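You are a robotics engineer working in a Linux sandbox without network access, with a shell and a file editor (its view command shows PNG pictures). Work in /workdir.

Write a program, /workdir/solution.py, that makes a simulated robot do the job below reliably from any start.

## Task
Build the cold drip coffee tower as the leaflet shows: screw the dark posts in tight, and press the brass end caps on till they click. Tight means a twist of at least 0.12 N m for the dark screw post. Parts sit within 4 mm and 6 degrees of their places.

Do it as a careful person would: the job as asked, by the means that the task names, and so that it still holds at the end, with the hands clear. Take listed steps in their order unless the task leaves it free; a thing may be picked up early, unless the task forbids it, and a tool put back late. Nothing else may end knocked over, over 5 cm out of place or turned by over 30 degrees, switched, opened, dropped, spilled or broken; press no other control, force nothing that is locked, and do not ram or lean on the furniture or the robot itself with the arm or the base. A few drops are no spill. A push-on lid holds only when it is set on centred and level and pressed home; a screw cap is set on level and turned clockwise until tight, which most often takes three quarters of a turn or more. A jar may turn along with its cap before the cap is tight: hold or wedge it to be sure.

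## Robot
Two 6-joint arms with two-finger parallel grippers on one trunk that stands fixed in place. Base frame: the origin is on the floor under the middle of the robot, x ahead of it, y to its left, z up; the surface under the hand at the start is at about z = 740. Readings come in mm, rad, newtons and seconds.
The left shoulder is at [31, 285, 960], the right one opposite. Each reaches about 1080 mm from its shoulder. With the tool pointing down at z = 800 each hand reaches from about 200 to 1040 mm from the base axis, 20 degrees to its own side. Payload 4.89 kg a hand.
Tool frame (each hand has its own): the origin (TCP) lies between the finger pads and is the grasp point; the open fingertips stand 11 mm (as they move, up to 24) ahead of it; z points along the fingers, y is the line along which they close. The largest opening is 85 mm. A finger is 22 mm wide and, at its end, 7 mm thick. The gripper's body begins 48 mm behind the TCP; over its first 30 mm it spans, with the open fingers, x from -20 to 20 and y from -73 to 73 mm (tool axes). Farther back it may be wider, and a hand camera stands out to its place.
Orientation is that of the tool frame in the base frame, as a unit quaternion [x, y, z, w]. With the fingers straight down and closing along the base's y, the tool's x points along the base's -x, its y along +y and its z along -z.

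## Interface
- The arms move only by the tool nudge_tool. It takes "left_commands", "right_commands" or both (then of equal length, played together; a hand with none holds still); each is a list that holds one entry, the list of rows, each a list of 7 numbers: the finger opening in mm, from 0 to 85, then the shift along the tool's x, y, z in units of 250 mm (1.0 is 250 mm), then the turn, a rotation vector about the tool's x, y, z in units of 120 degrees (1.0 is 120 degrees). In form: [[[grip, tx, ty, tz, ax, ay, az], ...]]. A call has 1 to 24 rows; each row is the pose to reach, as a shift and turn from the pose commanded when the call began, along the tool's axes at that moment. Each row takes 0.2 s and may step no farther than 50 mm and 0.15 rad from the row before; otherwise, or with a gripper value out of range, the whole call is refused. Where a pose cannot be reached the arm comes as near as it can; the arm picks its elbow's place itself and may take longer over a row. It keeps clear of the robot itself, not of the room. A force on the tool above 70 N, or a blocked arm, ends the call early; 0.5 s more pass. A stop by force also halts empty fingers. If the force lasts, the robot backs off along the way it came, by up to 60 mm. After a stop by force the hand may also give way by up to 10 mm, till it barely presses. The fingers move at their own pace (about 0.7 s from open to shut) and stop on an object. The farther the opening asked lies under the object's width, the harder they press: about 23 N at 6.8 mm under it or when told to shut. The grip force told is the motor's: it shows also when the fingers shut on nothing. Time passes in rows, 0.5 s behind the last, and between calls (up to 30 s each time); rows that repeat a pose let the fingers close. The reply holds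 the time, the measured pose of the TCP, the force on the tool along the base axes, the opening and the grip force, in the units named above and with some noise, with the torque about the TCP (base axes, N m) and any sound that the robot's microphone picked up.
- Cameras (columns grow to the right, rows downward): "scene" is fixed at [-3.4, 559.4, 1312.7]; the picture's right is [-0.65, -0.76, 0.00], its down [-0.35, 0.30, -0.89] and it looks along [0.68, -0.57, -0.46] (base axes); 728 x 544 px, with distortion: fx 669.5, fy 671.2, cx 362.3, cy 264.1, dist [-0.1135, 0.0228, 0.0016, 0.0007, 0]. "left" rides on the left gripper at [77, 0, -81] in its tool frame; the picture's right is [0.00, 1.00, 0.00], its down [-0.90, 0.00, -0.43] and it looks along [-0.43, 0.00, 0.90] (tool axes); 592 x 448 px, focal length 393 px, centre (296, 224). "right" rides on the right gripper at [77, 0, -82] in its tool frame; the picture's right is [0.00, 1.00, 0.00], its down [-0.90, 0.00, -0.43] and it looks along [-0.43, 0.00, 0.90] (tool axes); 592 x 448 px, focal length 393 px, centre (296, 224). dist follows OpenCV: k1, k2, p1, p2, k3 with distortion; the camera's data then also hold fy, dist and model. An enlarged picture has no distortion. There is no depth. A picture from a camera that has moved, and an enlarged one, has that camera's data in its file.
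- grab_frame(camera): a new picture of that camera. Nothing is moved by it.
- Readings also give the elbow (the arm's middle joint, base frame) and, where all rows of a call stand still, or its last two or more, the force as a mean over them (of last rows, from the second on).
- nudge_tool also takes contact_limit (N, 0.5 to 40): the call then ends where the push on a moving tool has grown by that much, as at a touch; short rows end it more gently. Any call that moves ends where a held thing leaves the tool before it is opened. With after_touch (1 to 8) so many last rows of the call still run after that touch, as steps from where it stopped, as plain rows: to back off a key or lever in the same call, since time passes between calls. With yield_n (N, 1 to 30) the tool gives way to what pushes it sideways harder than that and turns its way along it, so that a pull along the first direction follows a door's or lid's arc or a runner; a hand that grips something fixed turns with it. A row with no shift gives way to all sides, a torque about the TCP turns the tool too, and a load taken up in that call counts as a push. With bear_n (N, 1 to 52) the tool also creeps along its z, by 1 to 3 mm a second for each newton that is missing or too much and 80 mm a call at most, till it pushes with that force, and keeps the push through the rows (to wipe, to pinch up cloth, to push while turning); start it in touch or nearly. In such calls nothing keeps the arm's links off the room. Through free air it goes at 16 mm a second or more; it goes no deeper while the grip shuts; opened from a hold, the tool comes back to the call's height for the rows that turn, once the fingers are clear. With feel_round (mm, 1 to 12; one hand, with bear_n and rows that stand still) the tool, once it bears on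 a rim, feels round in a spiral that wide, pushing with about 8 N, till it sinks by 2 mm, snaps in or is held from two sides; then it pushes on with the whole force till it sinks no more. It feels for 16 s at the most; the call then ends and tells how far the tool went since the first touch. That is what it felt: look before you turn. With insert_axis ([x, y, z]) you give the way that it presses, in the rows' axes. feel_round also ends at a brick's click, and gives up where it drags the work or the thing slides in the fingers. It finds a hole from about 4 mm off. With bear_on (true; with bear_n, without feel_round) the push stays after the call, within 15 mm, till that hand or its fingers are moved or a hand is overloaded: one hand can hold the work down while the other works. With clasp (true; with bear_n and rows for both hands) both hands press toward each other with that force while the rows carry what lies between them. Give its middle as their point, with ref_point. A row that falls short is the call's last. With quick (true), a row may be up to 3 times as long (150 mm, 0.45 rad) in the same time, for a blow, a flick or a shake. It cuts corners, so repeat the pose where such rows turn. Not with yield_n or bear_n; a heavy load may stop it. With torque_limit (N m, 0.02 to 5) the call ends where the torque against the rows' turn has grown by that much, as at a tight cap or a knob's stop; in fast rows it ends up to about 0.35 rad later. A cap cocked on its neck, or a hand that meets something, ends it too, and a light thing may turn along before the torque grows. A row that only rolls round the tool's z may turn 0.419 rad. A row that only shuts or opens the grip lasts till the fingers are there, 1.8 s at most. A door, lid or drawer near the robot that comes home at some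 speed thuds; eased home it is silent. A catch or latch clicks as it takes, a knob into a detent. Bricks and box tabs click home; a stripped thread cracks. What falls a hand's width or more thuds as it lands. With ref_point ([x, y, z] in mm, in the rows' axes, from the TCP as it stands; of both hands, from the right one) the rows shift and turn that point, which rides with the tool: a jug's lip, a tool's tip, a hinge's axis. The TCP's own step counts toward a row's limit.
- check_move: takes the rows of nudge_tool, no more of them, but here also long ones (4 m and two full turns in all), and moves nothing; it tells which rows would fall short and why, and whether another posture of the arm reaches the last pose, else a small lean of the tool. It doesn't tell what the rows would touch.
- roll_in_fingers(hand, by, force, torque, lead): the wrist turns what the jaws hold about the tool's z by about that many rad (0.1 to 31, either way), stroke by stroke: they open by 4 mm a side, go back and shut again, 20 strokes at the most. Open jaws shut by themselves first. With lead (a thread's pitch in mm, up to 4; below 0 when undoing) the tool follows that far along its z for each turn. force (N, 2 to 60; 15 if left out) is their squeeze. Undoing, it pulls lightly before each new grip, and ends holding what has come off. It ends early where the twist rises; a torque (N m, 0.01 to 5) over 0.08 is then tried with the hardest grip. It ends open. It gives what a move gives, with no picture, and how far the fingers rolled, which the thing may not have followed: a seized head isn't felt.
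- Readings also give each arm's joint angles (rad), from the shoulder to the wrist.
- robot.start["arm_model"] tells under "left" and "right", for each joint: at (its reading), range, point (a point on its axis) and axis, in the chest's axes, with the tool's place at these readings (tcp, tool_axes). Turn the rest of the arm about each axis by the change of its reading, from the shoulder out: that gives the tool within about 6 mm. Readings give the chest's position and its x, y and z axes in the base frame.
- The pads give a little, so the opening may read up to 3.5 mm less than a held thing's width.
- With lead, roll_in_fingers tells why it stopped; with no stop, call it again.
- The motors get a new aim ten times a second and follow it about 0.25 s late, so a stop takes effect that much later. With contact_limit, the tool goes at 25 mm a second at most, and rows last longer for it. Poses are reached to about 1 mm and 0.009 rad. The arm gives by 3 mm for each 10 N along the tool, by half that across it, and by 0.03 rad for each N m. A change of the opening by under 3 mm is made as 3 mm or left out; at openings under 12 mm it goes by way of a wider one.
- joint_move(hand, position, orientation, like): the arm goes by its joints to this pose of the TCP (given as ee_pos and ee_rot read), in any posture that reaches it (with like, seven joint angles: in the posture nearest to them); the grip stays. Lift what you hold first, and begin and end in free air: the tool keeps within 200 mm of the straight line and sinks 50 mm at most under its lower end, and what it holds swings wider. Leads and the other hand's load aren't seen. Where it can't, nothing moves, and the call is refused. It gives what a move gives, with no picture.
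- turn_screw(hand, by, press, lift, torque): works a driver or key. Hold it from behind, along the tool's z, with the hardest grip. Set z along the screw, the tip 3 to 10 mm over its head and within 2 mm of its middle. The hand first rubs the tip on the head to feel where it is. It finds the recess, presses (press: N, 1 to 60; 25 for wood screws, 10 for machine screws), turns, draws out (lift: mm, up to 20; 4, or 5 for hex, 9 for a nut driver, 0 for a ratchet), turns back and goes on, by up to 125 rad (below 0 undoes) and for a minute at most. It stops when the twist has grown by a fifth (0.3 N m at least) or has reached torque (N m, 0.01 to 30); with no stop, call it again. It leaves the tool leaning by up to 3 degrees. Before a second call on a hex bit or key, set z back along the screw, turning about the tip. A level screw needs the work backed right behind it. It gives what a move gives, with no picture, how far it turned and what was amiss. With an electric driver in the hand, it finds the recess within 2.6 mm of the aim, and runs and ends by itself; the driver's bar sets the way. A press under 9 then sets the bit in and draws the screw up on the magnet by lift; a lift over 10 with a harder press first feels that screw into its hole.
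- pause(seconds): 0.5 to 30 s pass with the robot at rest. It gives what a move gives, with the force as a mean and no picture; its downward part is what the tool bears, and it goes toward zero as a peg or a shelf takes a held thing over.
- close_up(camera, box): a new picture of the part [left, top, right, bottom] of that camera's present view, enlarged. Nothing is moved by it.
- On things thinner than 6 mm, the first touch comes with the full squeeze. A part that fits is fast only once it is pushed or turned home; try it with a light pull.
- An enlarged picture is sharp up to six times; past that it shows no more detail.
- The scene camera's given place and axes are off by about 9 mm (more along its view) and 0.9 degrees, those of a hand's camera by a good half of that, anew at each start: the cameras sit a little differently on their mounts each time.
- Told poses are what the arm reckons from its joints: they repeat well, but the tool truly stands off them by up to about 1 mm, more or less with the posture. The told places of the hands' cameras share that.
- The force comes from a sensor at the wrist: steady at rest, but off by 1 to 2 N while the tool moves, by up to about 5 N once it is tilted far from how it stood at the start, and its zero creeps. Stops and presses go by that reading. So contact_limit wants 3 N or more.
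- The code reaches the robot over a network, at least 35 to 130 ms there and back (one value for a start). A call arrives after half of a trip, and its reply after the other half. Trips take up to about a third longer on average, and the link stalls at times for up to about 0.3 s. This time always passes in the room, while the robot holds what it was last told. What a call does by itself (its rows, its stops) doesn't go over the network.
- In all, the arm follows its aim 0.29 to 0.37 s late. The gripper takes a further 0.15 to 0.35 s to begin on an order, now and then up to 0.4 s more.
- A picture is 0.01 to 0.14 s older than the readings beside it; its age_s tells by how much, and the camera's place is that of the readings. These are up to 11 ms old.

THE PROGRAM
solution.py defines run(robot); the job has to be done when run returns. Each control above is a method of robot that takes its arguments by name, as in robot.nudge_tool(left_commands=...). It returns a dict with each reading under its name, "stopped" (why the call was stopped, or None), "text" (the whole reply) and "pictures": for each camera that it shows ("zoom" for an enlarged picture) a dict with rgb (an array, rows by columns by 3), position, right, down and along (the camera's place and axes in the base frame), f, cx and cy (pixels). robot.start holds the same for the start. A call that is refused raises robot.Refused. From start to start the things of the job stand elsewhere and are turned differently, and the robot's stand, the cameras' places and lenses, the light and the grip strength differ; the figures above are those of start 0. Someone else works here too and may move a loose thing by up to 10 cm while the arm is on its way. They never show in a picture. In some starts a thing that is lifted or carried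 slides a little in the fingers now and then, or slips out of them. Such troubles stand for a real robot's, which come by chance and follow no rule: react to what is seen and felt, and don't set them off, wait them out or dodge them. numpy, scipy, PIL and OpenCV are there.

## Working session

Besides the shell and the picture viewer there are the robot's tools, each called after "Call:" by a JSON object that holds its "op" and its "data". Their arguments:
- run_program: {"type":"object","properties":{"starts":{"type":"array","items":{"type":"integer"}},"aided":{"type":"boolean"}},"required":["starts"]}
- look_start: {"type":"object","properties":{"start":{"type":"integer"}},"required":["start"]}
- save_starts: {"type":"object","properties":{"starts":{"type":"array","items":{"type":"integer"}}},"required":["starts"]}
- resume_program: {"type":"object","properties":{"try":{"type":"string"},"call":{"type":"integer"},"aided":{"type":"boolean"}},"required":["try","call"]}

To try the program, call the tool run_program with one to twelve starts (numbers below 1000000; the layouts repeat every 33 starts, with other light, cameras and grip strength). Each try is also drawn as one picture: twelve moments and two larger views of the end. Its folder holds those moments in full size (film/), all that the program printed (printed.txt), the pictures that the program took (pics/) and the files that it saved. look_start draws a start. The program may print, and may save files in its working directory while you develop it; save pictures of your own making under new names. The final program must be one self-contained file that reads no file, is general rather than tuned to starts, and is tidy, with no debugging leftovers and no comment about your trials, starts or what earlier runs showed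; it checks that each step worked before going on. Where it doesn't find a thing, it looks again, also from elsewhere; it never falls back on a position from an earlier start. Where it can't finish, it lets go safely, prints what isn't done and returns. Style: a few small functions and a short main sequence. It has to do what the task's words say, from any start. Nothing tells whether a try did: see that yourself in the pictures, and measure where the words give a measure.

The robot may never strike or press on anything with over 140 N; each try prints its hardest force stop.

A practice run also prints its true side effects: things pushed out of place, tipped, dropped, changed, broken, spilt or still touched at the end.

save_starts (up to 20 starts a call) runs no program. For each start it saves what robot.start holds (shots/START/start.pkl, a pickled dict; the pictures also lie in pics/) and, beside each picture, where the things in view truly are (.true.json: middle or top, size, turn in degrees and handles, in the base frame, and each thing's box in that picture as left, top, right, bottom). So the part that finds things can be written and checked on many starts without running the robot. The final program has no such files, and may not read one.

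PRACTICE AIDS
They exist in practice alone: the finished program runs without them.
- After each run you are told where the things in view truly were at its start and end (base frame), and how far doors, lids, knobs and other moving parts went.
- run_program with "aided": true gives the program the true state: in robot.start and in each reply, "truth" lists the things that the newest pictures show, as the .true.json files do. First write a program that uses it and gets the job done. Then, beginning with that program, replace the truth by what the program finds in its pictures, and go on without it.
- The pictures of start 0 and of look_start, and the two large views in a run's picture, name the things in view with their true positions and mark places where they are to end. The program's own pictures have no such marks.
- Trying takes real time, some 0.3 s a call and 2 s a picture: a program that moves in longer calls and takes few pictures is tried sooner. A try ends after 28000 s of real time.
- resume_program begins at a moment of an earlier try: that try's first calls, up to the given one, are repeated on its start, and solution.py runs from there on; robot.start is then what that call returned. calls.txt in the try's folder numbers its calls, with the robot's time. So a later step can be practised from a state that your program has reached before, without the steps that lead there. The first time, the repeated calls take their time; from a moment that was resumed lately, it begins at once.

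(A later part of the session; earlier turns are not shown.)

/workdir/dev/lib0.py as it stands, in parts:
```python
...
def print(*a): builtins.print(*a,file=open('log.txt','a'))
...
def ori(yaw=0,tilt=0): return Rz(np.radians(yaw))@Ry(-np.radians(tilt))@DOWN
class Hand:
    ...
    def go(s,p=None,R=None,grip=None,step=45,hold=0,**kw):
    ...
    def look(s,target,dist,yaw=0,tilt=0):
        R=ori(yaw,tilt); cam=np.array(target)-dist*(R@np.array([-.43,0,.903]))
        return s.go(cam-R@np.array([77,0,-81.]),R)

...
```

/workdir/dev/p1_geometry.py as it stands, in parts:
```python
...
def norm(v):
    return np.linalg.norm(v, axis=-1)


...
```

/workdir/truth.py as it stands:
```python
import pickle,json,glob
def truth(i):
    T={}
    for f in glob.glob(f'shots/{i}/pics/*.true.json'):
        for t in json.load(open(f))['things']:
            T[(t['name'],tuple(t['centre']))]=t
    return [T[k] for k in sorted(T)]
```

View /workdir/runs/012_start4/film.png

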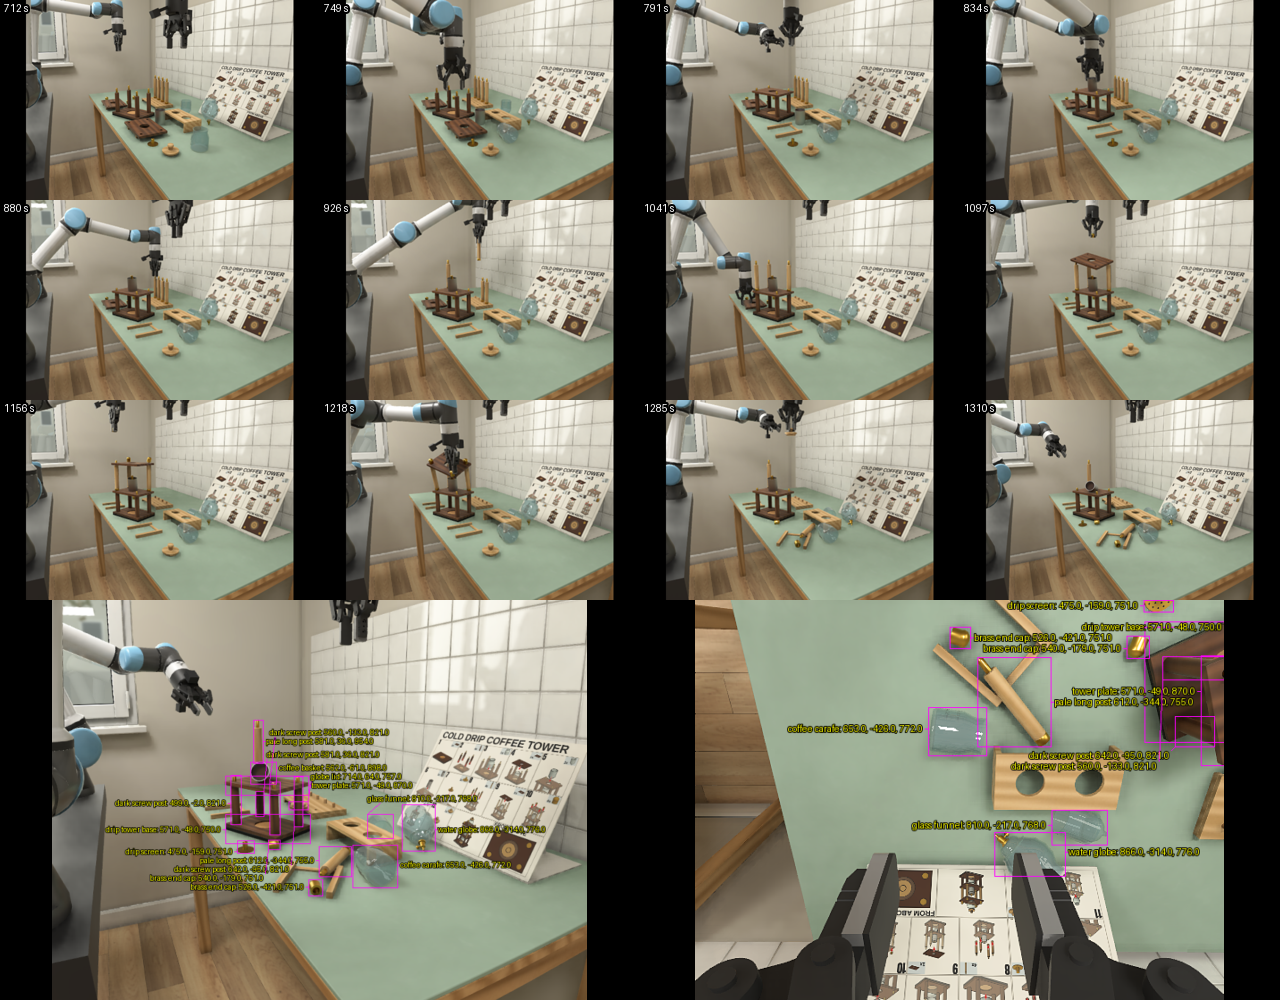

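```bash
cd /workdir; paste <(sed -n '60,125p' runs/011_start4/calls.txt | awk '{print $1,$2-p,$4; p=$2}') <(sed -n '60,125p' runs/012_start4/calls.txt | awk '{print $2-p,$5,$6,$7,$8,$9; p=$2}') | awk '{d=$2-$4; if (d>0.25||d<-0.25) print}'; grep -n -A16 "grip globe" runs/012_start4/log.txt | cut -c1-200; grep -n -B6 -A8 "grip carafe" runs/011_start4/log.txt | cut -c1-150;  grep -n -B5 -A14 "grip funnel" runs/011_start4/log.txt | cut -c1-150 | grep -v TEXT
```

```text
67 2.3 nudge_tool	1.5     
75 1.9 nudge_tool	1     
82 1.9 nudge_tool	2.6     
83 2.6 nudge_tool	1.1     
84 2.2 nudge_tool	1.8     
91 1.5 nudge_tool	1.8     
92 2.1 nudge_tool	1.1     
94 2.3 nudge_tool	2     
102 1.7 nudge_tool	2.4     
423:grip globe t 1232.6 p [ 835.2 -343.3  870.6] F [-0.4, -0.3, 0.1] M [0.06, -0.04, 0.02] w 54.0 33.5 stopped None | {"right joints allow a turn about the tool's z of": [3.142, -2.967], 'stops so far
424-   TEXT ["right joints allow a turn about the tool's z of: [3.142, -2.967]", 'stops so far: 1, the hardest at 70 N']
425-right go 3 rows 0.6s t 1234.0 err [-0.1  0.2  0. ] [0. 0. 0.] F [-0.6, -0.3, -1.5] w 54.0 33.6 None
426-up30 t 1234.0 p [ 835.9 -343.8  900. ] F [-0.6, -0.3, -1.5] M [0.07, -0.08, -0.01] w 54.0 33.6 stopped None | {"right joints allow a turn about the tool's z of": [3.142, -2.967], 'stops so far': '
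427-   TEXT ["right joints allow a turn about the tool's z of: [3.142, -2.967]", 'stops so far: 1, the hardest at 70 N']
428-right go 8 rows 0.8s t 1236.0 err [ -1.   -0.1 -51.6] [ 0.34 -0.11  0.  ] F [-0.7, 0.1, 0.1] w 0.0 19.3 stopped in row 6 (right hand): the held thing left the tool; the commanded pose is now the m
429-SHORT ow a turn about the tool's z of: [3.142, -2.967]
430-chest position: [-0.1, 0.0, 960.0]
431-chest axes: [[1.0, 0.0, 0.0], [0.0, 1.0, 0.0], [0.0, 0.0, 1.0]]
432-heard: thud
433-stops so far: 1, the hardest at 70 N
434-stopped in row 6 (right hand): the held thing left the tool; the commanded pose is now the measured one
435-lifted t 1237.1 p [ 834.9 -344.2 1148.2] F [-0.6, -0.1, 0.2] M [0.03, -0.09, 0.01] w 0.0 27.1 stopped None | {'stops so far': '1, the hardest at 70 N'}
436-   TEXT ['stops so far: 1, the hardest at 70 N']
437-right go 14 rows 0.9s t 1240.7 err [-0.1  0.4 -0.1] [-0.   -0.16 -0.08] F [-0.2, -0.5, 0.0] w 0.0 27.2 None
438-left go 14 rows 0.9s t 1244.3 err [ 0.7  0.  -0.8] [0.   0.13 0.2 ] F [2.3, -1.0, -0.3] w 36.4 0.0 None
439-left go 3 rows 0.3s t 1245.6 err [ 0.7  0.2 -1.2] [0.   0.27 0.12] F [2.8, -0.2, -0.6] w 36.4 0.0 None
1-left go 14 rows 1.0s t 716.3 err [ 0.9  0.  -0.3] [ 0.07 -0.16  0.2 ] F [1.7, -0.7, -0.7] w 85.2 0.1 None
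2-right go 1 rows 0.6s t 717.3 err [-0.3  0.4 -0.4] [0. 0. 0.] F [-0.5, -0.4, 0.0] w 85.2 0.2 None
3-right go 3 rows 0.4s t 718.6 err [ 0.  -0.3 -0.2] [0.23 0.   0.  ] F [-0.4, 0.0, -0.1] w 80.4 0.1 None
4-right go 7 rows 0.5s t 720.8 err [-0.1 -0.6 -0. ] [0.11 0.   0.  ] F [-0.6, -0.3, 0.6] w 80.4 0.1 None
5-right go 2 rows 0.6s t 723.3 err [ 0.7 -0.9  0. ] [0.11 0.   0.  ] F [-0.6, -0.3, 0.4] w 80.4 0.0 None
6-right go 2 rows 0.8s t 725.8 err [ 0.6 -0.8  1.2] [ 0.   -0.11 -0.11] F [-0.5, -0.3, 3.2] w 54.8 32.8 None
7:grip carafe t 725.8 p [ 650.6 -509.8  815.2] F [-0.5, -0.3, 3.2] M [0.05, 0.0, 0.03] w 54.8 32.8 stopped None | {"right joints allow a turn about th
8-   TEXT ["right joints allow a turn about the tool's z of: [3.316, -2.618]"]
9-right go 2 rows 0.9s t 727.6 err [-0.6 -0.2 -0.7] [0. 0. 0.] F [0.0, -0.1, -1.1] w 53.2 33.7 None
10-right go 8 rows 1.2s t 729.9 err [-0.1  0.8 -0.7] [0. 0. 0.] F [-0.4, 0.0, -0.9] w 52.0 30.1 None
11-lifted t 731.0 p [ 650.  -508.2 1119.2] F [-0.2, -0.4, -1.1] M [0.06, -0.01, 0.01] w 52.0 29.7 stopped None | {}
12-   TEXT []
13-right go 14 rows 1.7s t 734.6 err [-0.4  0.3 -1.2] [-0.32  0.   -0.08] F [-0.1, -0.5, -0.8] w 52.0 29.8 None
14-   truth coffee carafe [640.0, -131.0, 1068.0] -39.0 0 [1030.0, 1106.0]
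15-right go 8 rows 1.2s t 737.3 err [-0.4 -0.4 -0.8] [-0.03  0.11  0.13] F [-0.3, -0.5, -0.7] w 52.0 29.9 None
52-right go 1 rows 0.2s t 776.2 err [ 0.1  0.  -1.9] [0. 0. 0.] F [-0.5, -0.2, 0.3] w 53.6 0.0 None
53-right go 15 rows 0.9s t 780.0 err [-0.3 -1.  -2.5] [ 0.34  0.23 -0.  ] F [-0.2, -0.3, 0.3] w 80.8 0.0 None
54-right go 7 rows 0.5s t 782.1 err [-0.4 -0.5 -2.6] [0.34 0.23 0.11] F [-0.3, -0.5, 0.5] w 80.8 0.1 None
55-right go 2 rows 0.6s t 784.7 err [-0.5 -0.3 -2.4] [0.34 0.23 0.11] F [-0.3, -0.4, 0.8] w 80.8 0.2 None
56-right go 2 rows 0.6s t 786.4 err [-0.4 -0.2 -2.2] [0.34 0.23 0.11] F [-0.2, -0.4, 0.5] w 56.0 33.9 None
57:grip funnel t 786.4 p [ 815.6 -182.2  819.8] F [-0.2, -0.4, 0.5] M [0.05, -0.01, 0.04] w 56.0 33.9 stopped None | {"right joints allow a turn about
59-right go 3 rows 0.6s t 787.8 err [-0.3  0.4 -0.1] [0. 0. 0.] F [0.1, -0.4, -0.9] w 56.0 33.3 None
60-right go 7 rows 0.9s t 790.0 err [-1.1  1.1 -0.3] [0. 0. 0.] F [0.1, -0.3, -0.8] w 56.0 33.8 None
61-lifted t 791.0 p [ 815.  -180.9 1119.3] F [-0.3, -0.4, -0.6] M [0.04, -0.05, 0.02] w 56.0 33.4 stopped None | {}
63-right go 14 rows 1.5s t 794.6 err [ 0.6 -0.3 -0.4] [ 0.   -0.16 -0.16] F [0.1, -0.2, -0.7] w 56.0 33.4 None
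64-   truth glass funnel [641.0, -130.0, 1078.0] 104.0 0 [1035.0, 1121.0]
65-right go 8 rows 1.1s t 797.2 err [ 0.3  1.2 -0.7] [ 0.16 -0.2   0.13] F [0.1, -0.5, -0.6] w 56.0 33.9 None
66-right go 5 rows 1.0s t 799.0 err [ 1.1 -0.6 -0.2] [-0.25  0.06 -0.35] F [-0.2, -0.2, -0.4] w 56.0 33.6 None
67-right go 1 rows 1.1s t 801.2 err [ 1.2 -0.3  0. ] [-0.14  0.09 -0.35] F [-0.5, -0.9, 1.5] w 56.0 33.5 None
68-touch funnel t 801.2 p [570.2 -48.3 925. ] F [-0.5, -0.9, 1.5] M [0.09, 0.0, 0.04] w 56.0 33.5 stopped None | {"right joints allow a turn about the
70-bear t 803.5 p [570.1 -48.2 925. ] F [-1.2, -0.8, 5.6] M [0.1, 0.12, 0.06] w 56.0 33.6 stopped None | {"right joints allow a turn about the tool's 
```

```bash
cd /workdir
python - <<'E'
from truth import truth
import numpy as np
for l in range(33):
    T=truth(l); out=[]
    for n in ('basket','globe','carafe'):
        t=[t for t in T if t['name'].endswith(n)]
        if not t: continue
        t=t[0]; c=np.array(t['centre'][:2]); r=np.hypot(c[0]-60,c[1]+420)
        d=min(np.linalg.norm(c-o['centre'][:2]) for o in T if o is not t and o['foot_top_z'][1]>790)
        out.append(f"{n} {c} r{r:.0f} d{d:.0f} z{t['foot_top_z'][0]:.0f}" if r<790 and d>105 else '-')
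    print(l,*out,sep=' | ')
E
```

```text
0 | - | globe [ 776. -438.] r716 d114 z748 | -
1 | basket [ 631. -638.] r611 d185 z740 | globe [ 803. -397.] r743 d217 z748 | carafe [ 816. -649.] r790 d185 z740
2 | basket [ 545. -589.] r514 d158 z740 | globe [ 690. -527.] r639 d110 z740 | -
3 | - | globe [ 846. -368.] r788 d112 z748 | -
4 | basket [ 641. -222.] r614 d180 z740 | globe [ 836. -344.] r780 d163 z740 | carafe [ 650. -509.] r597 d249 z740
5 | basket [ 800. -307.] r749 d120 z740 | globe [ 690. -259.] r650 d120 z748 | carafe [ 718. -479.] r661 d191 z740
6 | basket [ 595. -445.] r536 d257 z740 | globe [ 809. -219.] r776 d187 z748 | -
7 | basket [ 760. -506.] r705 d112 z740 | - | carafe [ 653. -538.] r605 d112 z740
8 | basket [ 787. -378.] r728 d117 z740 | globe [ 825. -267.] r780 d111 z748 | -
9 | basket [ 654. -298.] r606 d222 z740 | - | carafe [ 815. -451.] r756 d222 z740
10 | basket [ 612. -476.] r555 d332 z740 | globe [604. -93.] r635 d287 z740 | -
11 | - | - | carafe [ 837. -348.] r780 d115 z740
12 | - | globe [ 775. -325.] r721 d124 z748 | -
13 | - | - | carafe [ 726. -500.] r671 d200 z740
14 | - | globe [ 802. -469.] r744 d139 z748 | -
15 | - | - | -
16 | - | globe [ 749. -403.] r689 d153 z748 | carafe [ 665. -573.] r624 d190 z740
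17 | basket [ 819. -471.] r761 d170 z740 | - | -
18 | basket [ 595. -493.] r540 d290 z740 | globe [ 825. -317.] r772 d124 z748 | -
19 | basket [ 711. -438.] r651 d153 z740 | - | -
20 | - | - | -
21 | - | - | -
22 | - | globe [670.  26.] r756 d221 z740 | carafe [ 652. -415.] r592 d297 z740
23 | basket [ 578. -423.] r518 d160 z740 | globe [ 809. -468.] r751 d158 z740 | carafe [ 674. -551.] r628 d158 z740
24 | - | globe [ 784. -309.] r732 d190 z748 | carafe [ 843. -490.] r786 d190 z740
25 | - | globe [ 793. -462.] r734 d106 z748 | -
26 | - | globe [ 833. -285.] r785 d119 z740 | -
27 | - | globe [ 821. -340.] r765 d114 z748 | -
28 | basket [ 617. -542.] r570 d143 z740 | - | carafe [ 736. -462.] r677 d134 z740
29 | - | globe [ 774. -270.] r730 d164 z748 | -
30 | basket [ 707. -568.] r664 d191 z740 | - | -
31 | basket [ 720. -469.] r662 d152 z740 | - | -
32 | - | globe [ 812. -363.] r754 d107 z748 | carafe [ 782. -649.] r757 d288 z740
```

```bash
cd /workdir; cat > solution.py <<'E'
exec(open('/workdir/dev/lib0.py').read())
import builtins
def out(*a): builtins.print(*a,file=open('out.txt','a'))
def run(robot):
    L,R=Hand(robot,'left'),Hand(robot,'right')
    def see(name):
        return [t for t in robot.grab_frame(camera='right')['truth'] if t['name'].endswith(name)]
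    R.look([680,-420,770],420); T=see('basket')
    if not T: R.look([680,-250,770],420); T=see('basket')
    if not T: R.look([680,-600,770],420); T=see('basket')
    P=T[0]['centre'][:2]
    for k in range(10):
        R.go([*P,900],ori(0),grip=66,hold=2); t=see('basket')
        if not t or t[0]['tilt']>3: out('down',t); return
        if np.hypot(*(np.array(P)-t[0]['centre'][:2]))>4: out('moved',P,t[0]['centre'])
        P=t[0]['centre'][:2]; R.go([*P,900],hold=1)
        R.go([*P,795],hold=2); R.go(grip=0,hold=1); z0=R.p[2]-740; row=[]
        for q in ([*P,830],[*P,1020],[620,-250,1020],[*P,1020],[*P,840]):
            r=R.go(q,hold=1); t=see('basket')
            if r['stopped'] or not t: row.append((r['stopped'],r.get('heard'),R.p.tolist(),t and t[0]['centre'],t and t[0]['tilt'])); break
            row.append((round(R.p[2]-t[0]['foot_top_z'][0]-z0),(np.array(t[0]['centre'][:2])-R.p[:2]).round().tolist(),t[0]['tilt']))
        out(k,*row)
        if not r['stopped']: R.go([*P,785],contact_limit=5)
        R.go(grip=70,hold=1); R.go([*R.p[:2],max(900,R.p[2])])
E
```

```text
(no output)
```

Call:
{"op": "run_program", "data": {"starts": [4,1,2,6,9,10,18,23], "aided": true}}

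```text
start 4: the program ran to its end; ended at 180 s after 159 calls; force stops 0; side effects: none; picture: runs/013_start4/film.png
truly, at the start (base frame, mm): drip tower base middle [569.0, -48.0, 750.0], turned 116.0 degrees; pale long post middle [817.0, 188.0, 838.0], turned -91.0 degrees; pale long post middle [815.0, 132.0, 838.0], turned -91.0 degrees; pale long post middle [814.0, 76.0, 838.0], turned -91.0 degrees; pale long post middle [812.0, 20.0, 838.0], turned -91.0 degrees; tower plate middle [522.0, 182.0, 759.0], turned -92.0 degrees; tower plate middle [540.0, -270.0, 759.0], turned -90.0 degrees; coffee carafe middle [650.0, -509.0, 778.0], turned -135.0 degrees; glass funnel middle [816.0, -182.0, 783.0], turned 14.0 degrees; coffee basket middle [641.0, -222.0, 775.0], turned 179.0 degrees; drip screen middle [517.0, -400.0, 751.0], turned 12.0 degrees; water globe middle [836.0, -344.0, 803.0], turned 164.0 degrees; globe lid middle [542.0, -489.0, 757.0], turned 146.0 degrees; dark screw post middle [757.0, 189.0, 821.0], turned -91.0 degrees; brass end cap middle [624.0, 200.0, 752.0], turned -126.0 degrees; dark screw post middle [755.0, 133.0, 821.0], turned -91.0 degrees
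truly, at the end (base frame, mm): drip tower base middle [569.0, -48.0, 750.0], turned 116.0 degrees; pale long post middle [817.0, 188.0, 838.0], turned -91.0 degrees; pale long post middle [815.0, 132.0, 838.0], turned -91.0 degrees; pale long post middle [814.0, 76.0, 838.0], turned -91.0 degrees; pale long post middle [812.0, 20.0, 838.0], turned -91.0 degrees; tower plate middle [522.0, 182.0, 759.0], turned -92.0 degrees; tower plate middle [540.0, -270.0, 759.0], turned -90.0 degrees; coffee carafe middle [650.0, -509.0, 778.0], turned -135.0 degrees; glass funnel middle [816.0, -182.0, 783.0], turned 14.0 degrees; coffee basket middle [651.0, -299.0, 764.0], turned 172.0 degrees; drip screen middle [517.0, -400.0, 751.0], turned 12.0 degrees; water globe middle [836.0, -344.0, 803.0], turned 164.0 degrees; globe lid middle [542.0, -489.0, 757.0], turned 146.0 degrees; dark screw post middle [757.0, 189.0, 821.0], turned -91.0 degrees; brass end cap middle [624.0, 200.0, 752.0], turned -126.0 degrees; dark screw post middle [755.0, 133.0, 821.0], turned -91.0 degrees

start 1: the program ran to its end; ended at 233 s after 182 calls; force stops 0; side effects: none; picture: runs/013_start1/film.png
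truly, at the start (base frame, mm): drip tower base middle [625.0, -178.0, 750.0], turned 178.0 degrees; pale long post middle [913.0, 61.0, 838.0], turned -113.0 degrees; pale long post middle [891.0, 10.0, 838.0], turned -113.0 degrees; pale long post middle [870.0, -42.0, 838.0], turned -113.0 degrees; pale long post middle [848.0, -94.0, 838.0], turned -113.0 degrees; tower plate middle [619.0, 50.0, 759.0], turned -73.0 degrees; tower plate middle [574.0, -384.0, 759.0], turned -90.0 degrees; coffee carafe middle [816.0, -649.0, 778.0], turned 81.0 degrees; glass funnel middle [799.0, -180.0, 783.0], turned -1.0 degrees; coffee basket middle [631.0, -638.0, 775.0], turned 176.0 degrees; drip screen middle [698.0, -345.0, 751.0], turned 76.0 degrees; water globe middle [803.0, -397.0, 811.0], turned -84.0 degrees; globe lid middle [756.0, -550.0, 757.0], turned 180.0 degrees; dark screw post middle [858.0, 85.0, 821.0], turned -113.0 degrees; brass end cap middle [656.0, 194.0, 752.0], turned -73.0 degrees; dark screw post middle [836.0, 33.0, 821.0], turned -113.0 degrees
truly, at the end (base frame, mm): drip tower base middle [625.0, -178.0, 750.0], turned 178.0 degrees; pale long post middle [913.0, 61.0, 838.0], turned -113.0 degrees; pale long post middle [848.0, -94.0, 838.0], turned -113.0 degrees; tower plate middle [619.0, 50.0, 759.0], turned -73.0 degrees; tower plate middle [574.0, -384.0, 759.0], turned -90.0 degrees; coffee carafe middle [816.0, -649.0, 778.0], turned 81.0 degrees; glass funnel middle [799.0, -180.0, 783.0], turned -1.0 degrees; coffee basket middle [632.0, -639.0, 775.0], turned 178.0 degrees; drip screen middle [698.0, -345.0, 751.0], turned 76.0 degrees; globe lid middle [756.0, -550.0, 757.0], turned 180.0 degrees; dark screw post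 middle [858.0, 85.0, 821.0], turned -113.0 degrees; brass end cap middle [656.0, 194.0, 752.0], turned -73.0 degrees; brass end cap middle [514.0, 200.0, 752.0], turned -169.0 degrees; dark screw post middle [814.0, -19.0, 821.0], turned -113.0 degrees; brass end cap middle [607.0, 193.0, 752.0], turned 126.0 degrees; dark screw post middle [793.0, -70.0, 821.0], turned -113.0 degrees

start 2: the program ran to its end; ended at 225 s after 182 calls; force stops 0; side effects: none; picture: runs/013_start2/film.png
truly, at the start (base frame, mm): drip tower base middle [767.0, -46.0, 750.0], turned -109.0 degrees; pale long post middle [806.0, 283.0, 838.0], turned -89.0 degrees; pale long post middle [807.0, 227.0, 838.0], turned -89.0 degrees; pale long post middle [808.0, 171.0, 838.0], turned -89.0 degrees; pale long post middle [808.0, 115.0, 838.0], turned -89.0 degrees; tower plate middle [581.0, 163.0, 759.0], turned -87.0 degrees; tower plate middle [577.0, -286.0, 759.0], turned -79.0 degrees; coffee carafe middle [888.0, -341.0, 778.0], turned -113.0 degrees; glass funnel middle [800.0, -533.0, 783.0], turned 65.0 degrees; coffee basket middle [545.0, -589.0, 775.0], turned -108.0 degrees; drip screen middle [617.0, -5.0, 751.0], turned -4.0 degrees; water globe middle [690.0, -527.0, 803.0], turned 137.0 degrees; globe lid middle [572.0, -467.0, 757.0], turned 176.0 degrees; dark screw post middle [746.0, 283.0, 821.0], turned -89.0 degrees; brass end cap middle [542.0, 321.0, 752.0], turned -69.0 degrees; dark screw post middle [747.0, 227.0, 821.0], turned -89.0 degrees
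truly, at the end (base frame, mm): drip tower base middle [767.0, -46.0, 750.0], turned -109.0 degrees; pale long post middle [806.0, 283.0, 838.0], turned -89.0 degrees; pale long post middle [807.0, 227.0, 838.0], turned -89.0 degrees; pale long post middle [808.0, 171.0, 838.0], turned -89.0 degrees; pale long post middle [808.0, 115.0, 838.0], turned -89.0 degrees; tower plate middle [581.0, 163.0, 759.0], turned -87.0 degrees; tower plate middle [577.0, -286.0, 759.0], turned -79.0 degrees; coffee carafe middle [888.0, -341.0, 778.0], turned -113.0 degrees; glass funnel middle [800.0, -533.0, 783.0], turned 65.0 degrees; coffee basket middle [549.0, -591.0, 775.0], turned -103.0 degrees; drip screen middle [617.0, -5.0, 751.0], turned -4.0 degrees; water globe middle [690.0, -527.0, 803.0], turned 137.0 degrees; globe lid middle [572.0, -467.0, 757.0], turned 176.0 degrees; dark screw post middle [746.0, 283.0, 821.0], turned -89.0 degrees; brass end cap middle [542.0, 321.0, 752.0], turned -69.0 degrees; dark screw post middle [747.0, 227.0, 821.0], turned -89.0 degrees

start 6: the program ran to its end; ended at 230 s after 182 calls; force stops 0; side effects: none; picture: runs/013_start6/film.png
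truly, at the start (base frame, mm): drip tower base middle [733.0, 43.0, 750.0], turned 26.0 degrees; pale long post middle [846.0, 363.0, 838.0], turned -102.0 degrees; pale long post middle [834.0, 309.0, 838.0], turned -102.0 degrees; pale long post middle [823.0, 254.0, 838.0], turned -102.0 degrees; pale long post middle [811.0, 199.0, 838.0], turned -102.0 degrees; tower plate middle [624.0, 274.0, 759.0], turned -99.0 degrees; tower plate middle [631.0, -199.0, 759.0], turned -92.0 degrees; coffee carafe middle [955.0, -102.0, 778.0], turned -92.0 degrees; glass funnel middle [849.0, -404.0, 783.0], turned 166.0 degrees; coffee basket middle [595.0, -445.0, 775.0], turned -160.0 degrees; drip screen middle [867.0, -322.0, 751.0], turned -151.0 degrees; water globe middle [809.0, -219.0, 811.0], turned -85.0 degrees; globe lid middle [658.0, -348.0, 757.0], turned -35.0 degrees; dark screw post middle [787.0, 376.0, 821.0], turned -102.0 degrees; brass end cap middle [623.0, 430.0, 752.0], turned -73.0 degrees; dark screw post middle [775.0, 321.0, 821.0], turned -102.0 degrees
truly, at the end (base frame, mm): drip tower base middle [733.0, 43.0, 750.0], turned 26.0 degrees; pale long post middle [846.0, 363.0, 838.0], turned -102.0 degrees; pale long post middle [834.0, 309.0, 838.0], turned -102.0 degrees; pale long post middle [823.0, 254.0, 838.0], turned -102.0 degrees; pale long post middle [811.0, 199.0, 838.0], turned -102.0 degrees; tower plate middle [624.0, 274.0, 759.0], turned -99.0 degrees; tower plate middle [631.0, -199.0, 759.0], turned -92.0 degrees; coffee carafe middle [955.0, -102.0, 778.0], turned -92.0 degrees; glass funnel middle [849.0, -404.0, 783.0], turned 166.0 degrees; coffee basket middle [598.0, -445.0, 775.0], turned -157.0 degrees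; drip screen middle [867.0, -322.0, 751.0], turned -151.0 degrees; water globe middle [809.0, -219.0, 811.0], turned -85.0 degrees; globe lid middle [658.0, -348.0, 757.0], turned -35.0 degrees; dark screw post middle [787.0, 376.0, 821.0], turned -102.0 degrees; brass end cap middle [623.0, 430.0, 752.0], turned -73.0 degrees; dark screw post middle [775.0, 321.0, 821.0], turned -102.0 degrees

start 9: the program ran to its end; ended at 213 s after 182 calls; force stops 0; side effects: none; picture: runs/013_start9/film.png
truly, at the start (base frame, mm): drip tower base middle [907.0, 61.0, 750.0], turned 13.0 degrees; pale long post middle [865.0, 365.0, 838.0], turned -105.0 degrees; pale long post middle [850.0, 312.0, 838.0], turned -105.0 degrees; pale long post middle [835.0, 258.0, 838.0], turned -105.0 degrees; pale long post middle [820.0, 204.0, 838.0], turned -105.0 degrees; tower plate middle [590.0, 230.0, 759.0], turned -83.0 degrees; tower plate middle [592.0, -125.0, 759.0], turned -102.0 degrees; coffee carafe middle [815.0, -451.0, 778.0], turned 67.0 degrees; glass funnel middle [736.0, 15.0, 783.0], turned -78.0 degrees; coffee basket middle [654.0, -298.0, 775.0], turned -13.0 degrees; drip screen middle [794.0, -331.0, 751.0], turned 147.0 degrees; water globe middle [897.0, -242.0, 803.0], turned 84.0 degrees; globe lid middle [582.0, -465.0, 757.0], turned -162.0 degrees; dark screw post middle [807.0, 381.0, 821.0], turned -105.0 degrees; brass end cap middle [602.0, 408.0, 752.0], turned -89.0 degrees; dark screw post middle [792.0, 327.0, 821.0], turned -105.0 degrees
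truly, at the end (base frame, mm): drip tower base middle [907.0, 61.0, 750.0], turned 13.0 degrees; pale long post middle [865.0, 365.0, 838.0], turned -105.0 degrees; pale long post middle [850.0, 312.0, 838.0], turned -105.0 degrees; pale long post middle [835.0, 258.0, 838.0], turned -105.0 degrees; pale long post middle [820.0, 204.0, 838.0], turned -105.0 degrees; tower plate middle [590.0, 230.0, 759.0], turned -83.0 degrees; tower plate middle [592.0, -125.0, 759.0], turned -102.0 degrees; coffee carafe middle [815.0, -451.0, 778.0], turned 67.0 degrees; coffee basket middle [654.0, -303.0, 775.0], turned -20.0 degrees; drip screen middle [794.0, -331.0, 751.0], turned 147.0 degrees; water globe middle [897.0, -242.0, 803.0], turned 84.0 degrees; globe lid middle [582.0, -465.0, 757.0], turned -162.0 degrees; dark screw post middle [807.0, 381.0, 821.0], turned -105.0 degrees; brass end cap middle [602.0, 408.0, 752.0], turned -89.0 degrees; dark screw post middle [792.0, 327.0, 821.0], turned -105.0 degrees; brass end cap middle [540.0, 409.0, 752.0], turned 15.0 degrees

start 10: the program ran to its end; ended at 202 s after 166 calls; force stops 0; side effects: none; picture: runs/013_start10/film.png
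truly, at the start (base frame, mm): drip tower base middle [836.0, -77.0, 750.0], turned 13.0 degrees; pale long post middle [885.0, 250.0, 838.0], turned -73.0 degrees; pale long post middle [901.0, 196.0, 838.0], turned -73.0 degrees; pale long post middle [917.0, 143.0, 838.0], turned -73.0 degrees; pale long post middle [934.0, 89.0, 838.0], turned -73.0 degrees; tower plate middle [632.0, 124.0, 759.0], turned -87.0 degrees; tower plate middle [618.0, -311.0, 759.0], turned -85.0 degrees; coffee carafe middle [937.0, -546.0, 778.0], turned -95.0 degrees; glass funnel middle [875.0, -186.0, 770.0], turned 99.0 degrees; coffee basket middle [612.0, -476.0, 775.0], turned -104.0 degrees; drip screen middle [853.0, -549.0, 751.0], turned -75.0 degrees; water globe middle [604.0, -93.0, 803.0], turned -74.0 degrees; globe lid middle [718.0, -523.0, 757.0], turned -120.0 degrees; dark screw post middle [827.0, 232.0, 821.0], turned -73.0 degrees; brass end cap middle [600.0, 274.0, 752.0], turned -66.0 degrees; dark screw post middle [844.0, 179.0, 821.0], turned -73.0 degrees
truly, at the end (base frame, mm): drip tower base middle [836.0, -77.0, 750.0], turned 13.0 degrees; pale long post middle [885.0, 250.0, 838.0], turned -73.0 degrees; pale long post middle [901.0, 196.0, 838.0], turned -73.0 degrees; pale long post middle [917.0, 143.0, 838.0], turned -73.0 degrees; pale long post middle [934.0, 89.0, 838.0], turned -73.0 degrees; tower plate middle [632.0, 124.0, 759.0], turned -87.0 degrees; tower plate middle [618.0, -311.0, 759.0], turned -85.0 degrees; coffee carafe middle [937.0, -546.0, 778.0], turned -95.0 degrees; glass funnel middle [875.0, -186.0, 770.0], turned 99.0 degrees; coffee basket middle [627.0, -489.0, 775.0], turned -102.0 degrees; drip screen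 middle [853.0, -549.0, 751.0], turned -75.0 degrees; water globe middle [604.0, -93.0, 803.0], turned -74.0 degrees; globe lid middle [718.0, -523.0, 757.0], turned -120.0 degrees; dark screw post middle [827.0, 232.0, 821.0], turned -73.0 degrees; brass end cap middle [600.0, 274.0, 752.0], turned -66.0 degrees; dark screw post middle [844.0, 179.0, 821.0], turned -73.0 degrees

start 18: the program ran to its end; ended at 224 s after 182 calls; force stops 0; side effects: none; picture: runs/013_start18/film.png
truly, at the start (base frame, mm): drip tower base middle [665.0, -84.0, 750.0], turned 3.0 degrees; pale long post middle [896.0, 223.0, 838.0], turned -110.0 degrees; pale long post middle [877.0, 171.0, 838.0], turned -110.0 degrees; pale long post middle [858.0, 118.0, 838.0], turned -110.0 degrees; pale long post middle [839.0, 65.0, 838.0], turned -110.0 degrees; tower plate middle [633.0, 122.0, 759.0], turned -100.0 degrees; tower plate middle [637.0, -285.0, 759.0], turned -92.0 degrees; coffee carafe middle [931.0, -253.0, 778.0], turned 76.0 degrees; glass funnel middle [794.0, -35.0, 783.0], turned 77.0 degrees; coffee basket middle [595.0, -493.0, 775.0], turned 173.0 degrees; drip screen middle [742.0, -290.0, 751.0], turned -103.0 degrees; water globe middle [825.0, -317.0, 811.0], turned -90.0 degrees; globe lid middle [803.0, -460.0, 757.0], turned 66.0 degrees; dark screw post middle [840.0, 244.0, 821.0], turned -110.0 degrees; brass end cap middle [745.0, 353.0, 752.0], turned -93.0 degrees; dark screw post middle [821.0, 191.0, 821.0], turned -110.0 degrees
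truly, at the end (base frame, mm): drip tower base middle [665.0, -84.0, 750.0], turned 3.0 degrees; pale long post middle [896.0, 223.0, 838.0], turned -110.0 degrees; pale long post middle [877.0, 171.0, 838.0], turned -110.0 degrees; pale long post middle [858.0, 118.0, 838.0], turned -110.0 degrees; pale long post middle [839.0, 65.0, 838.0], turned -110.0 degrees; tower plate middle [633.0, 122.0, 759.0], turned -100.0 degrees; tower plate middle [637.0, -285.0, 759.0], turned -92.0 degrees; coffee carafe middle [931.0, -253.0, 778.0], turned 76.0 degrees; glass funnel middle [794.0, -35.0, 783.0], turned 77.0 degrees; coffee basket middle [599.0, -492.0, 775.0], turned 174.0 degrees; drip screen middle [742.0, -290.0, 751.0], turned -103.0 degrees; water globe middle [825.0, -317.0, 811.0], turned -90.0 degrees; globe lid middle [803.0, -460.0, 757.0], turned 66.0 degrees; dark screw post middle [840.0, 244.0, 821.0], turned -110.0 degrees; brass end cap middle [745.0, 353.0, 752.0], turned -93.0 degrees; dark screw post middle [821.0, 191.0, 821.0], turned -110.0 degrees

start 23: the program ran to its end; ended at 214 s after 182 calls; force stops 0; side effects: none; picture: runs/013_start23/film.png
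truly, at the start (base frame, mm): drip tower base middle [560.0, -54.0, 750.0], turned -89.0 degrees; pale long post middle [838.0, 170.0, 838.0], turned -127.0 degrees; pale long post middle [804.0, 126.0, 838.0], turned -127.0 degrees; pale long post middle [770.0, 81.0, 838.0], turned -127.0 degrees; pale long post middle [736.0, 37.0, 838.0], turned -127.0 degrees; tower plate middle [545.0, 169.0, 759.0], turned -88.0 degrees; tower plate middle [586.0, -264.0, 759.0], turned -85.0 degrees; coffee carafe middle [674.0, -551.0, 778.0], turned -145.0 degrees; glass funnel middle [797.0, -103.0, 783.0], turned 22.0 degrees; coffee basket middle [578.0, -423.0, 775.0], turned 169.0 degrees; drip screen middle [557.0, -578.0, 751.0], turned -55.0 degrees; water globe middle [809.0, -468.0, 803.0], turned 156.0 degrees; globe lid middle [484.0, -420.0, 757.0], turned 177.0 degrees; dark screw post middle [790.0, 206.0, 821.0], turned -127.0 degrees; brass end cap middle [497.0, 352.0, 752.0], turned -112.0 degrees; dark screw post middle [756.0, 162.0, 821.0], turned -127.0 degrees
truly, at the end (base frame, mm): drip tower base middle [560.0, -54.0, 750.0], turned -89.0 degrees; pale long post middle [838.0, 170.0, 838.0], turned -127.0 degrees; pale long post middle [804.0, 126.0, 838.0], turned -127.0 degrees; pale long post middle [770.0, 81.0, 838.0], turned -127.0 degrees; pale long post middle [736.0, 37.0, 838.0], turned -127.0 degrees; tower plate middle [545.0, 169.0, 759.0], turned -88.0 degrees; tower plate middle [586.0, -264.0, 759.0], turned -85.0 degrees; coffee carafe middle [674.0, -551.0, 778.0], turned -145.0 degrees; glass funnel middle [797.0, -103.0, 783.0], turned 22.0 degrees; coffee basket middle [581.0, -424.0, 775.0], turned 180.0 degrees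; drip screen middle [557.0, -578.0, 751.0], turned -55.0 degrees; water globe middle [809.0, -468.0, 803.0], turned 156.0 degrees; globe lid middle [484.0, -420.0, 757.0], turned 177.0 degrees; dark screw post middle [790.0, 206.0, 821.0], turned -127.0 degrees; brass end cap middle [497.0, 352.0, 752.0], turned -112.0 degrees; dark screw post middle [756.0, 162.0, 821.0], turned -127.0 degrees
```

```bash
cd /workdir; for d in runs/013_*; do echo $d; sed 's/\.0//g; s/, /,/g' $d/out.txt | grep -v '^[0-9] \((-\?[01],\[-\?[01],-\?[01]\],[01]) \?\)\{5\}$' | cut -c1-250; done
```

```text
runs/013_start1
8 (0,[-1,-0],0) (0,[-2,0],0) (0,[-1,-0],0) (0,[-0,-0],0) (0,[-1,-0],0)
runs/013_start10
1 (0,[0,0],0) (0,[-0,-0],0) (0,[0,0],0) (0,[0,-0],0) (7,[-0,-0],0)
6 (0,[-1,-0],0) (-1,[-2,1],0) (0,[-1,-0],0) (0,[-1,0],0) (0,[-2,0],0)
7 (0,[2,0],0) ('stopped in row 5 (right hand): the held thing left the tool; the commanded pose is now the measured one',None,[613,-475.7,995.1],[628,-513,775],0)
moved [613,-476] [628,-513,775]
9 ('stopped in row 2 (right hand): the held thing left the tool; the commanded pose is now the measured one',None,[627.2,-513,833],[628,-495,775],0)
runs/013_start18
runs/013_start2
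3 (0,[1,-0],0) (0,[1,-0],0) (1,[1,-0],0) (1,[2,0],0) (1,[2,0],0)
4 (0,[1,-0],0) (0,[1,-0],0) (0,[1,-0],0) (1,[2,1],0) (0,[1,-0],0)
6 (0,[0,0],0) (0,[0,0],0) (2,[0,-0],0) (2,[1,-0],0) (3,[1,-0],0)
7 (0,[0,0],0) (29,[-0,1],2) (25,[0,0],1) (25,[-0,-0],1) (24,[0,-0],0)
8 (0,[0,0],0) (0,[0,-0],0) (0,[0,-0],0) (0,[-1,-0],0) (3,[-0,0],0)
runs/013_start23
7 (0,[0,0],0) (0,[-0,-0],0) (3,[0,0],1) (3,[0,-0],1) (3,[0,-0],1)
8 (0,[1,0],0) (0,[2,0],0) (0,[2,-0],0) (0,[1,1],0) (0,[1,1],0)
9 (0,[1,0],0) (7,[1,-0],0) (7,[0,0],0) (6,[0,-0],0) (7,[1,-0],0)
runs/013_start4
3 (0,[1,0],0) (5,[1,-0],0) (5,[1,0],0) (5,[1,0],0) (4,[0,0],0)
8 (0,[0,-0],0) ('stopped in row 5 (right hand): the held thing left the tool; the commanded pose is now the measured one',None,[642,-221.4,1004],[646,-298,764],90)
down [{'name': 'coffee basket','centre': [651,-299,764],'size': [49,47,70],'yaw': 172,'tilt': 90,'foot_top_z': [730,798]}]
runs/013_start6
7 (0,[2,-0],0) (0,[1,0],0) (0,[2,1],0) (0,[1,0],0) (0,[2,-0],0)
runs/013_start9
```

```bash
cd /workdir
sed -i 's/range(10)/range(22)/; s/R.go(\[\*P,795\],hold=2)/R.go([*P,768],hold=2)/; s/\[\*P,830\]/[*P,803]/; s/\[\*P,840\]/[*P,815]/; s/\[\*P,785\]/[*P,758]/' solution.py; cat solution.py | tail -12
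```

```text
        R.go([*P,900],ori(0),grip=66,hold=2); t=see('basket')
        if not t or t[0]['tilt']>3: out('down',t); return
        if np.hypot(*(np.array(P)-t[0]['centre'][:2]))>4: out('moved',P,t[0]['centre'])
        P=t[0]['centre'][:2]; R.go([*P,900],hold=1)
        R.go([*P,768],hold=2); R.go(grip=0,hold=1); z0=R.p[2]-740; row=[]
        for q in ([*P,803],[*P,1020],[620,-250,1020],[*P,1020],[*P,815]):
            r=R.go(q,hold=1); t=see('basket')
            if r['stopped'] or not t: row.append((r['stopped'],r.get('heard'),R.p.tolist(),t and t[0]['centre'],t and t[0]['tilt'])); break
            row.append((round(R.p[2]-t[0]['foot_top_z'][0]-z0),(np.array(t[0]['centre'][:2])-R.p[:2]).round().tolist(),t[0]['tilt']))
        out(k,*row)
        if not r['stopped']: R.go([*P,758],contact_limit=5)
        R.go(grip=70,hold=1); R.go([*R.p[:2],max(900,R.p[2])])
```

Call:
{"op": "run_program", "data": {"starts": [4,2,10,23], "aided": true}}

```text
start 4: the program ran to its end; ended at 18 s after 15 calls; force stops 0; side effects: none; picture: runs/014_start4/film.png
truly, at the start (base frame, mm): drip tower base middle [569.0, -48.0, 750.0], turned 116.0 degrees; pale long post middle [817.0, 188.0, 838.0], turned -91.0 degrees; pale long post middle [815.0, 132.0, 838.0], turned -91.0 degrees; pale long post middle [814.0, 76.0, 838.0], turned -91.0 degrees; pale long post middle [812.0, 20.0, 838.0], turned -91.0 degrees; tower plate middle [522.0, 182.0, 759.0], turned -92.0 degrees; tower plate middle [540.0, -270.0, 759.0], turned -90.0 degrees; coffee carafe middle [650.0, -509.0, 778.0], turned -135.0 degrees; glass funnel middle [816.0, -182.0, 783.0], turned 14.0 degrees; coffee basket middle [641.0, -222.0, 775.0], turned 179.0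 degrees; drip screen middle [517.0, -400.0, 751.0], turned 12.0 degrees; water globe middle [836.0, -344.0, 803.0], turned 164.0 degrees; globe lid middle [542.0, -489.0, 757.0], turned 146.0 degrees; dark screw post middle [757.0, 189.0, 821.0], turned -91.0 degrees; brass end cap middle [624.0, 200.0, 752.0], turned -126.0 degrees; dark screw post middle [755.0, 133.0, 821.0], turned -91.0 degrees
truly, at the end (base frame, mm): drip tower base middle [569.0, -48.0, 750.0], turned 116.0 degrees; pale long post middle [817.0, 188.0, 838.0], turned -91.0 degrees; pale long post middle [815.0, 132.0, 838.0], turned -91.0 degrees; pale long post middle [814.0, 76.0, 838.0], turned -91.0 degrees; pale long post middle [812.0, 20.0, 838.0], turned -91.0 degrees; tower plate middle [522.0, 182.0, 759.0], turned -92.0 degrees; tower plate middle [538.0, -270.0, 759.0], turned -89.0 degrees; coffee carafe middle [650.0, -509.0, 778.0], turned -135.0 degrees; glass funnel middle [816.0, -182.0, 783.0], turned 14.0 degrees; coffee basket middle [567.0, -230.0, 788.0], turned 88.0 degrees; drip screen middle [517.0, -400.0, 751.0], turned 12.0 degrees; water globe middle [836.0, -344.0, 803.0], turned 164.0 degrees; globe lid middle [542.0, -489.0, 757.0], turned 146.0 degrees; dark screw post middle [757.0, 189.0, 821.0], turned -91.0 degrees; brass end cap middle [624.0, 200.0, 752.0], turned -126.0 degrees; dark screw post middle [755.0, 133.0, 821.0], turned -91.0 degrees

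start 2: the program ran to its end; ended at 507 s after 398 calls; force stops 0; side effects: none; picture: runs/014_start2/film.png
truly, at the start (base frame, mm): drip tower base middle [767.0, -46.0, 750.0], turned -109.0 degrees; pale long post middle [806.0, 283.0, 838.0], turned -89.0 degrees; pale long post middle [807.0, 227.0, 838.0], turned -89.0 degrees; pale long post middle [808.0, 171.0, 838.0], turned -89.0 degrees; pale long post middle [808.0, 115.0, 838.0], turned -89.0 degrees; tower plate middle [581.0, 163.0, 759.0], turned -87.0 degrees; tower plate middle [577.0, -286.0, 759.0], turned -79.0 degrees; coffee carafe middle [888.0, -341.0, 778.0], turned -113.0 degrees; glass funnel middle [800.0, -533.0, 783.0], turned 65.0 degrees; coffee basket middle [545.0, -589.0, 775.0], turned -108.0 degrees; drip screen middle [617.0, -5.0, 751.0], turned -4.0 degrees; water globe middle [690.0, -527.0, 803.0], turned 137.0 degrees; globe lid middle [572.0, -467.0, 757.0], turned 176.0 degrees; dark screw post middle [746.0, 283.0, 821.0], turned -89.0 degrees; brass end cap middle [542.0, 321.0, 752.0], turned -69.0 degrees; dark screw post middle [747.0, 227.0, 821.0], turned -89.0 degrees
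truly, at the end (base frame, mm): drip tower base middle [767.0, -46.0, 750.0], turned -109.0 degrees; pale long post middle [806.0, 283.0, 838.0], turned -89.0 degrees; pale long post middle [807.0, 227.0, 838.0], turned -89.0 degrees; pale long post middle [808.0, 171.0, 838.0], turned -89.0 degrees; pale long post middle [808.0, 115.0, 838.0], turned -89.0 degrees; tower plate middle [581.0, 163.0, 759.0], turned -87.0 degrees; tower plate middle [577.0, -286.0, 759.0], turned -79.0 degrees; coffee carafe middle [888.0, -341.0, 778.0], turned -113.0 degrees; glass funnel middle [800.0, -533.0, 783.0], turned 65.0 degrees; coffee basket middle [543.0, -588.0, 775.0], turned -103.0 degrees; drip screen middle [617.0, -5.0, 751.0], turned -4.0 degrees; water globe middle [690.0, -527.0, 803.0], turned 137.0 degrees; globe lid middle [572.0, -467.0, 757.0], turned 176.0 degrees; dark screw post middle [746.0, 283.0, 821.0], turned -89.0 degrees; brass end cap middle [542.0, 321.0, 752.0], turned -69.0 degrees; dark screw post middle [747.0, 227.0, 821.0], turned -89.0 degrees

start 10: the program ran to its end; ended at 82 s after 69 calls; force stops 0; side effects: dt basket on the floor; picture: runs/014_start10/film.png
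truly, at the start (base frame, mm): drip tower base middle [836.0, -77.0, 750.0], turned 13.0 degrees; pale long post middle [885.0, 250.0, 838.0], turned -73.0 degrees; pale long post middle [901.0, 196.0, 838.0], turned -73.0 degrees; pale long post middle [917.0, 143.0, 838.0], turned -73.0 degrees; pale long post middle [934.0, 89.0, 838.0], turned -73.0 degrees; tower plate middle [632.0, 124.0, 759.0], turned -87.0 degrees; tower plate middle [618.0, -311.0, 759.0], turned -85.0 degrees; coffee carafe middle [937.0, -546.0, 778.0], turned -95.0 degrees; glass funnel middle [875.0, -186.0, 770.0], turned 99.0 degrees; coffee basket middle [612.0, -476.0, 775.0], turned -104.0 degrees; drip screen middle [853.0, -549.0, 751.0], turned -75.0 degrees; water globe middle [604.0, -93.0, 803.0], turned -74.0 degrees; globe lid middle [718.0, -523.0, 757.0], turned -120.0 degrees; dark screw post middle [827.0, 232.0, 821.0], turned -73.0 degrees; brass end cap middle [600.0, 274.0, 752.0], turned -66.0 degrees; dark screw post middle [844.0, 179.0, 821.0], turned -73.0 degrees
truly, at the end (base frame, mm): drip tower base middle [836.0, -77.0, 750.0], turned 13.0 degrees; pale long post middle [885.0, 250.0, 838.0], turned -73.0 degrees; pale long post middle [901.0, 196.0, 838.0], turned -73.0 degrees; pale long post middle [917.0, 143.0, 838.0], turned -73.0 degrees; pale long post middle [934.0, 89.0, 838.0], turned -73.0 degrees; tower plate middle [632.0, 124.0, 759.0], turned -87.0 degrees; tower plate middle [618.0, -311.0, 759.0], turned -85.0 degrees; coffee carafe middle [937.0, -546.0, 778.0], turned -95.0 degrees; glass funnel middle [875.0, -186.0, 770.0], turned 99.0 degrees; coffee basket middle [819.0, -481.0, 24.0], turned 98.0 degrees; drip screen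 middle [853.0, -549.0, 751.0], turned -75.0 degrees; water globe middle [604.0, -93.0, 803.0], turned -74.0 degrees; globe lid middle [718.0, -523.0, 757.0], turned -120.0 degrees; dark screw post middle [827.0, 232.0, 821.0], turned -73.0 degrees; brass end cap middle [600.0, 274.0, 752.0], turned -66.0 degrees; dark screw post middle [844.0, 179.0, 821.0], turned -73.0 degrees

start 23: the program ran to its end; ended at 15 s after 15 calls; force stops 0; side effects: none; picture: runs/014_start23/film.png
truly, at the start (base frame, mm): drip tower base middle [560.0, -54.0, 750.0], turned -89.0 degrees; pale long post middle [838.0, 170.0, 838.0], turned -127.0 degrees; pale long post middle [804.0, 126.0, 838.0], turned -127.0 degrees; pale long post middle [770.0, 81.0, 838.0], turned -127.0 degrees; pale long post middle [736.0, 37.0, 838.0], turned -127.0 degrees; tower plate middle [545.0, 169.0, 759.0], turned -88.0 degrees; tower plate middle [586.0, -264.0, 759.0], turned -85.0 degrees; coffee carafe middle [674.0, -551.0, 778.0], turned -145.0 degrees; glass funnel middle [797.0, -103.0, 783.0], turned 22.0 degrees; coffee basket middle [578.0, -423.0, 775.0], turned 169.0 degrees; drip screen middle [557.0, -578.0, 751.0], turned -55.0 degrees; water globe middle [809.0, -468.0, 803.0], turned 156.0 degrees; globe lid middle [484.0, -420.0, 757.0], turned 177.0 degrees; dark screw post middle [790.0, 206.0, 821.0], turned -127.0 degrees; brass end cap middle [497.0, 352.0, 752.0], turned -112.0 degrees; dark screw post middle [756.0, 162.0, 821.0], turned -127.0 degrees
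truly, at the end (base frame, mm): drip tower base middle [560.0, -54.0, 750.0], turned -89.0 degrees; pale long post middle [838.0, 170.0, 838.0], turned -127.0 degrees; pale long post middle [804.0, 126.0, 838.0], turned -127.0 degrees; pale long post middle [770.0, 81.0, 838.0], turned -127.0 degrees; pale long post middle [736.0, 37.0, 838.0], turned -127.0 degrees; tower plate middle [545.0, 169.0, 759.0], turned -88.0 degrees; tower plate middle [586.0, -264.0, 759.0], turned -85.0 degrees; coffee carafe middle [674.0, -551.0, 778.0], turned -145.0 degrees; glass funnel middle [797.0, -103.0, 783.0], turned 22.0 degrees; coffee basket middle [515.0, -425.0, 771.0], turned 131.0 degrees; drip screen middle [557.0, -578.0, 751.0], turned -55.0 degrees; water globe middle [809.0, -468.0, 803.0], turned 156.0 degrees; globe lid middle [463.0, -419.0, 757.0], turned 176.0 degrees; dark screw post middle [790.0, 206.0, 821.0], turned -127.0 degrees; brass end cap middle [497.0, 352.0, 752.0], turned -112.0 degrees; dark screw post middle [756.0, 162.0, 821.0], turned -127.0 degrees
```

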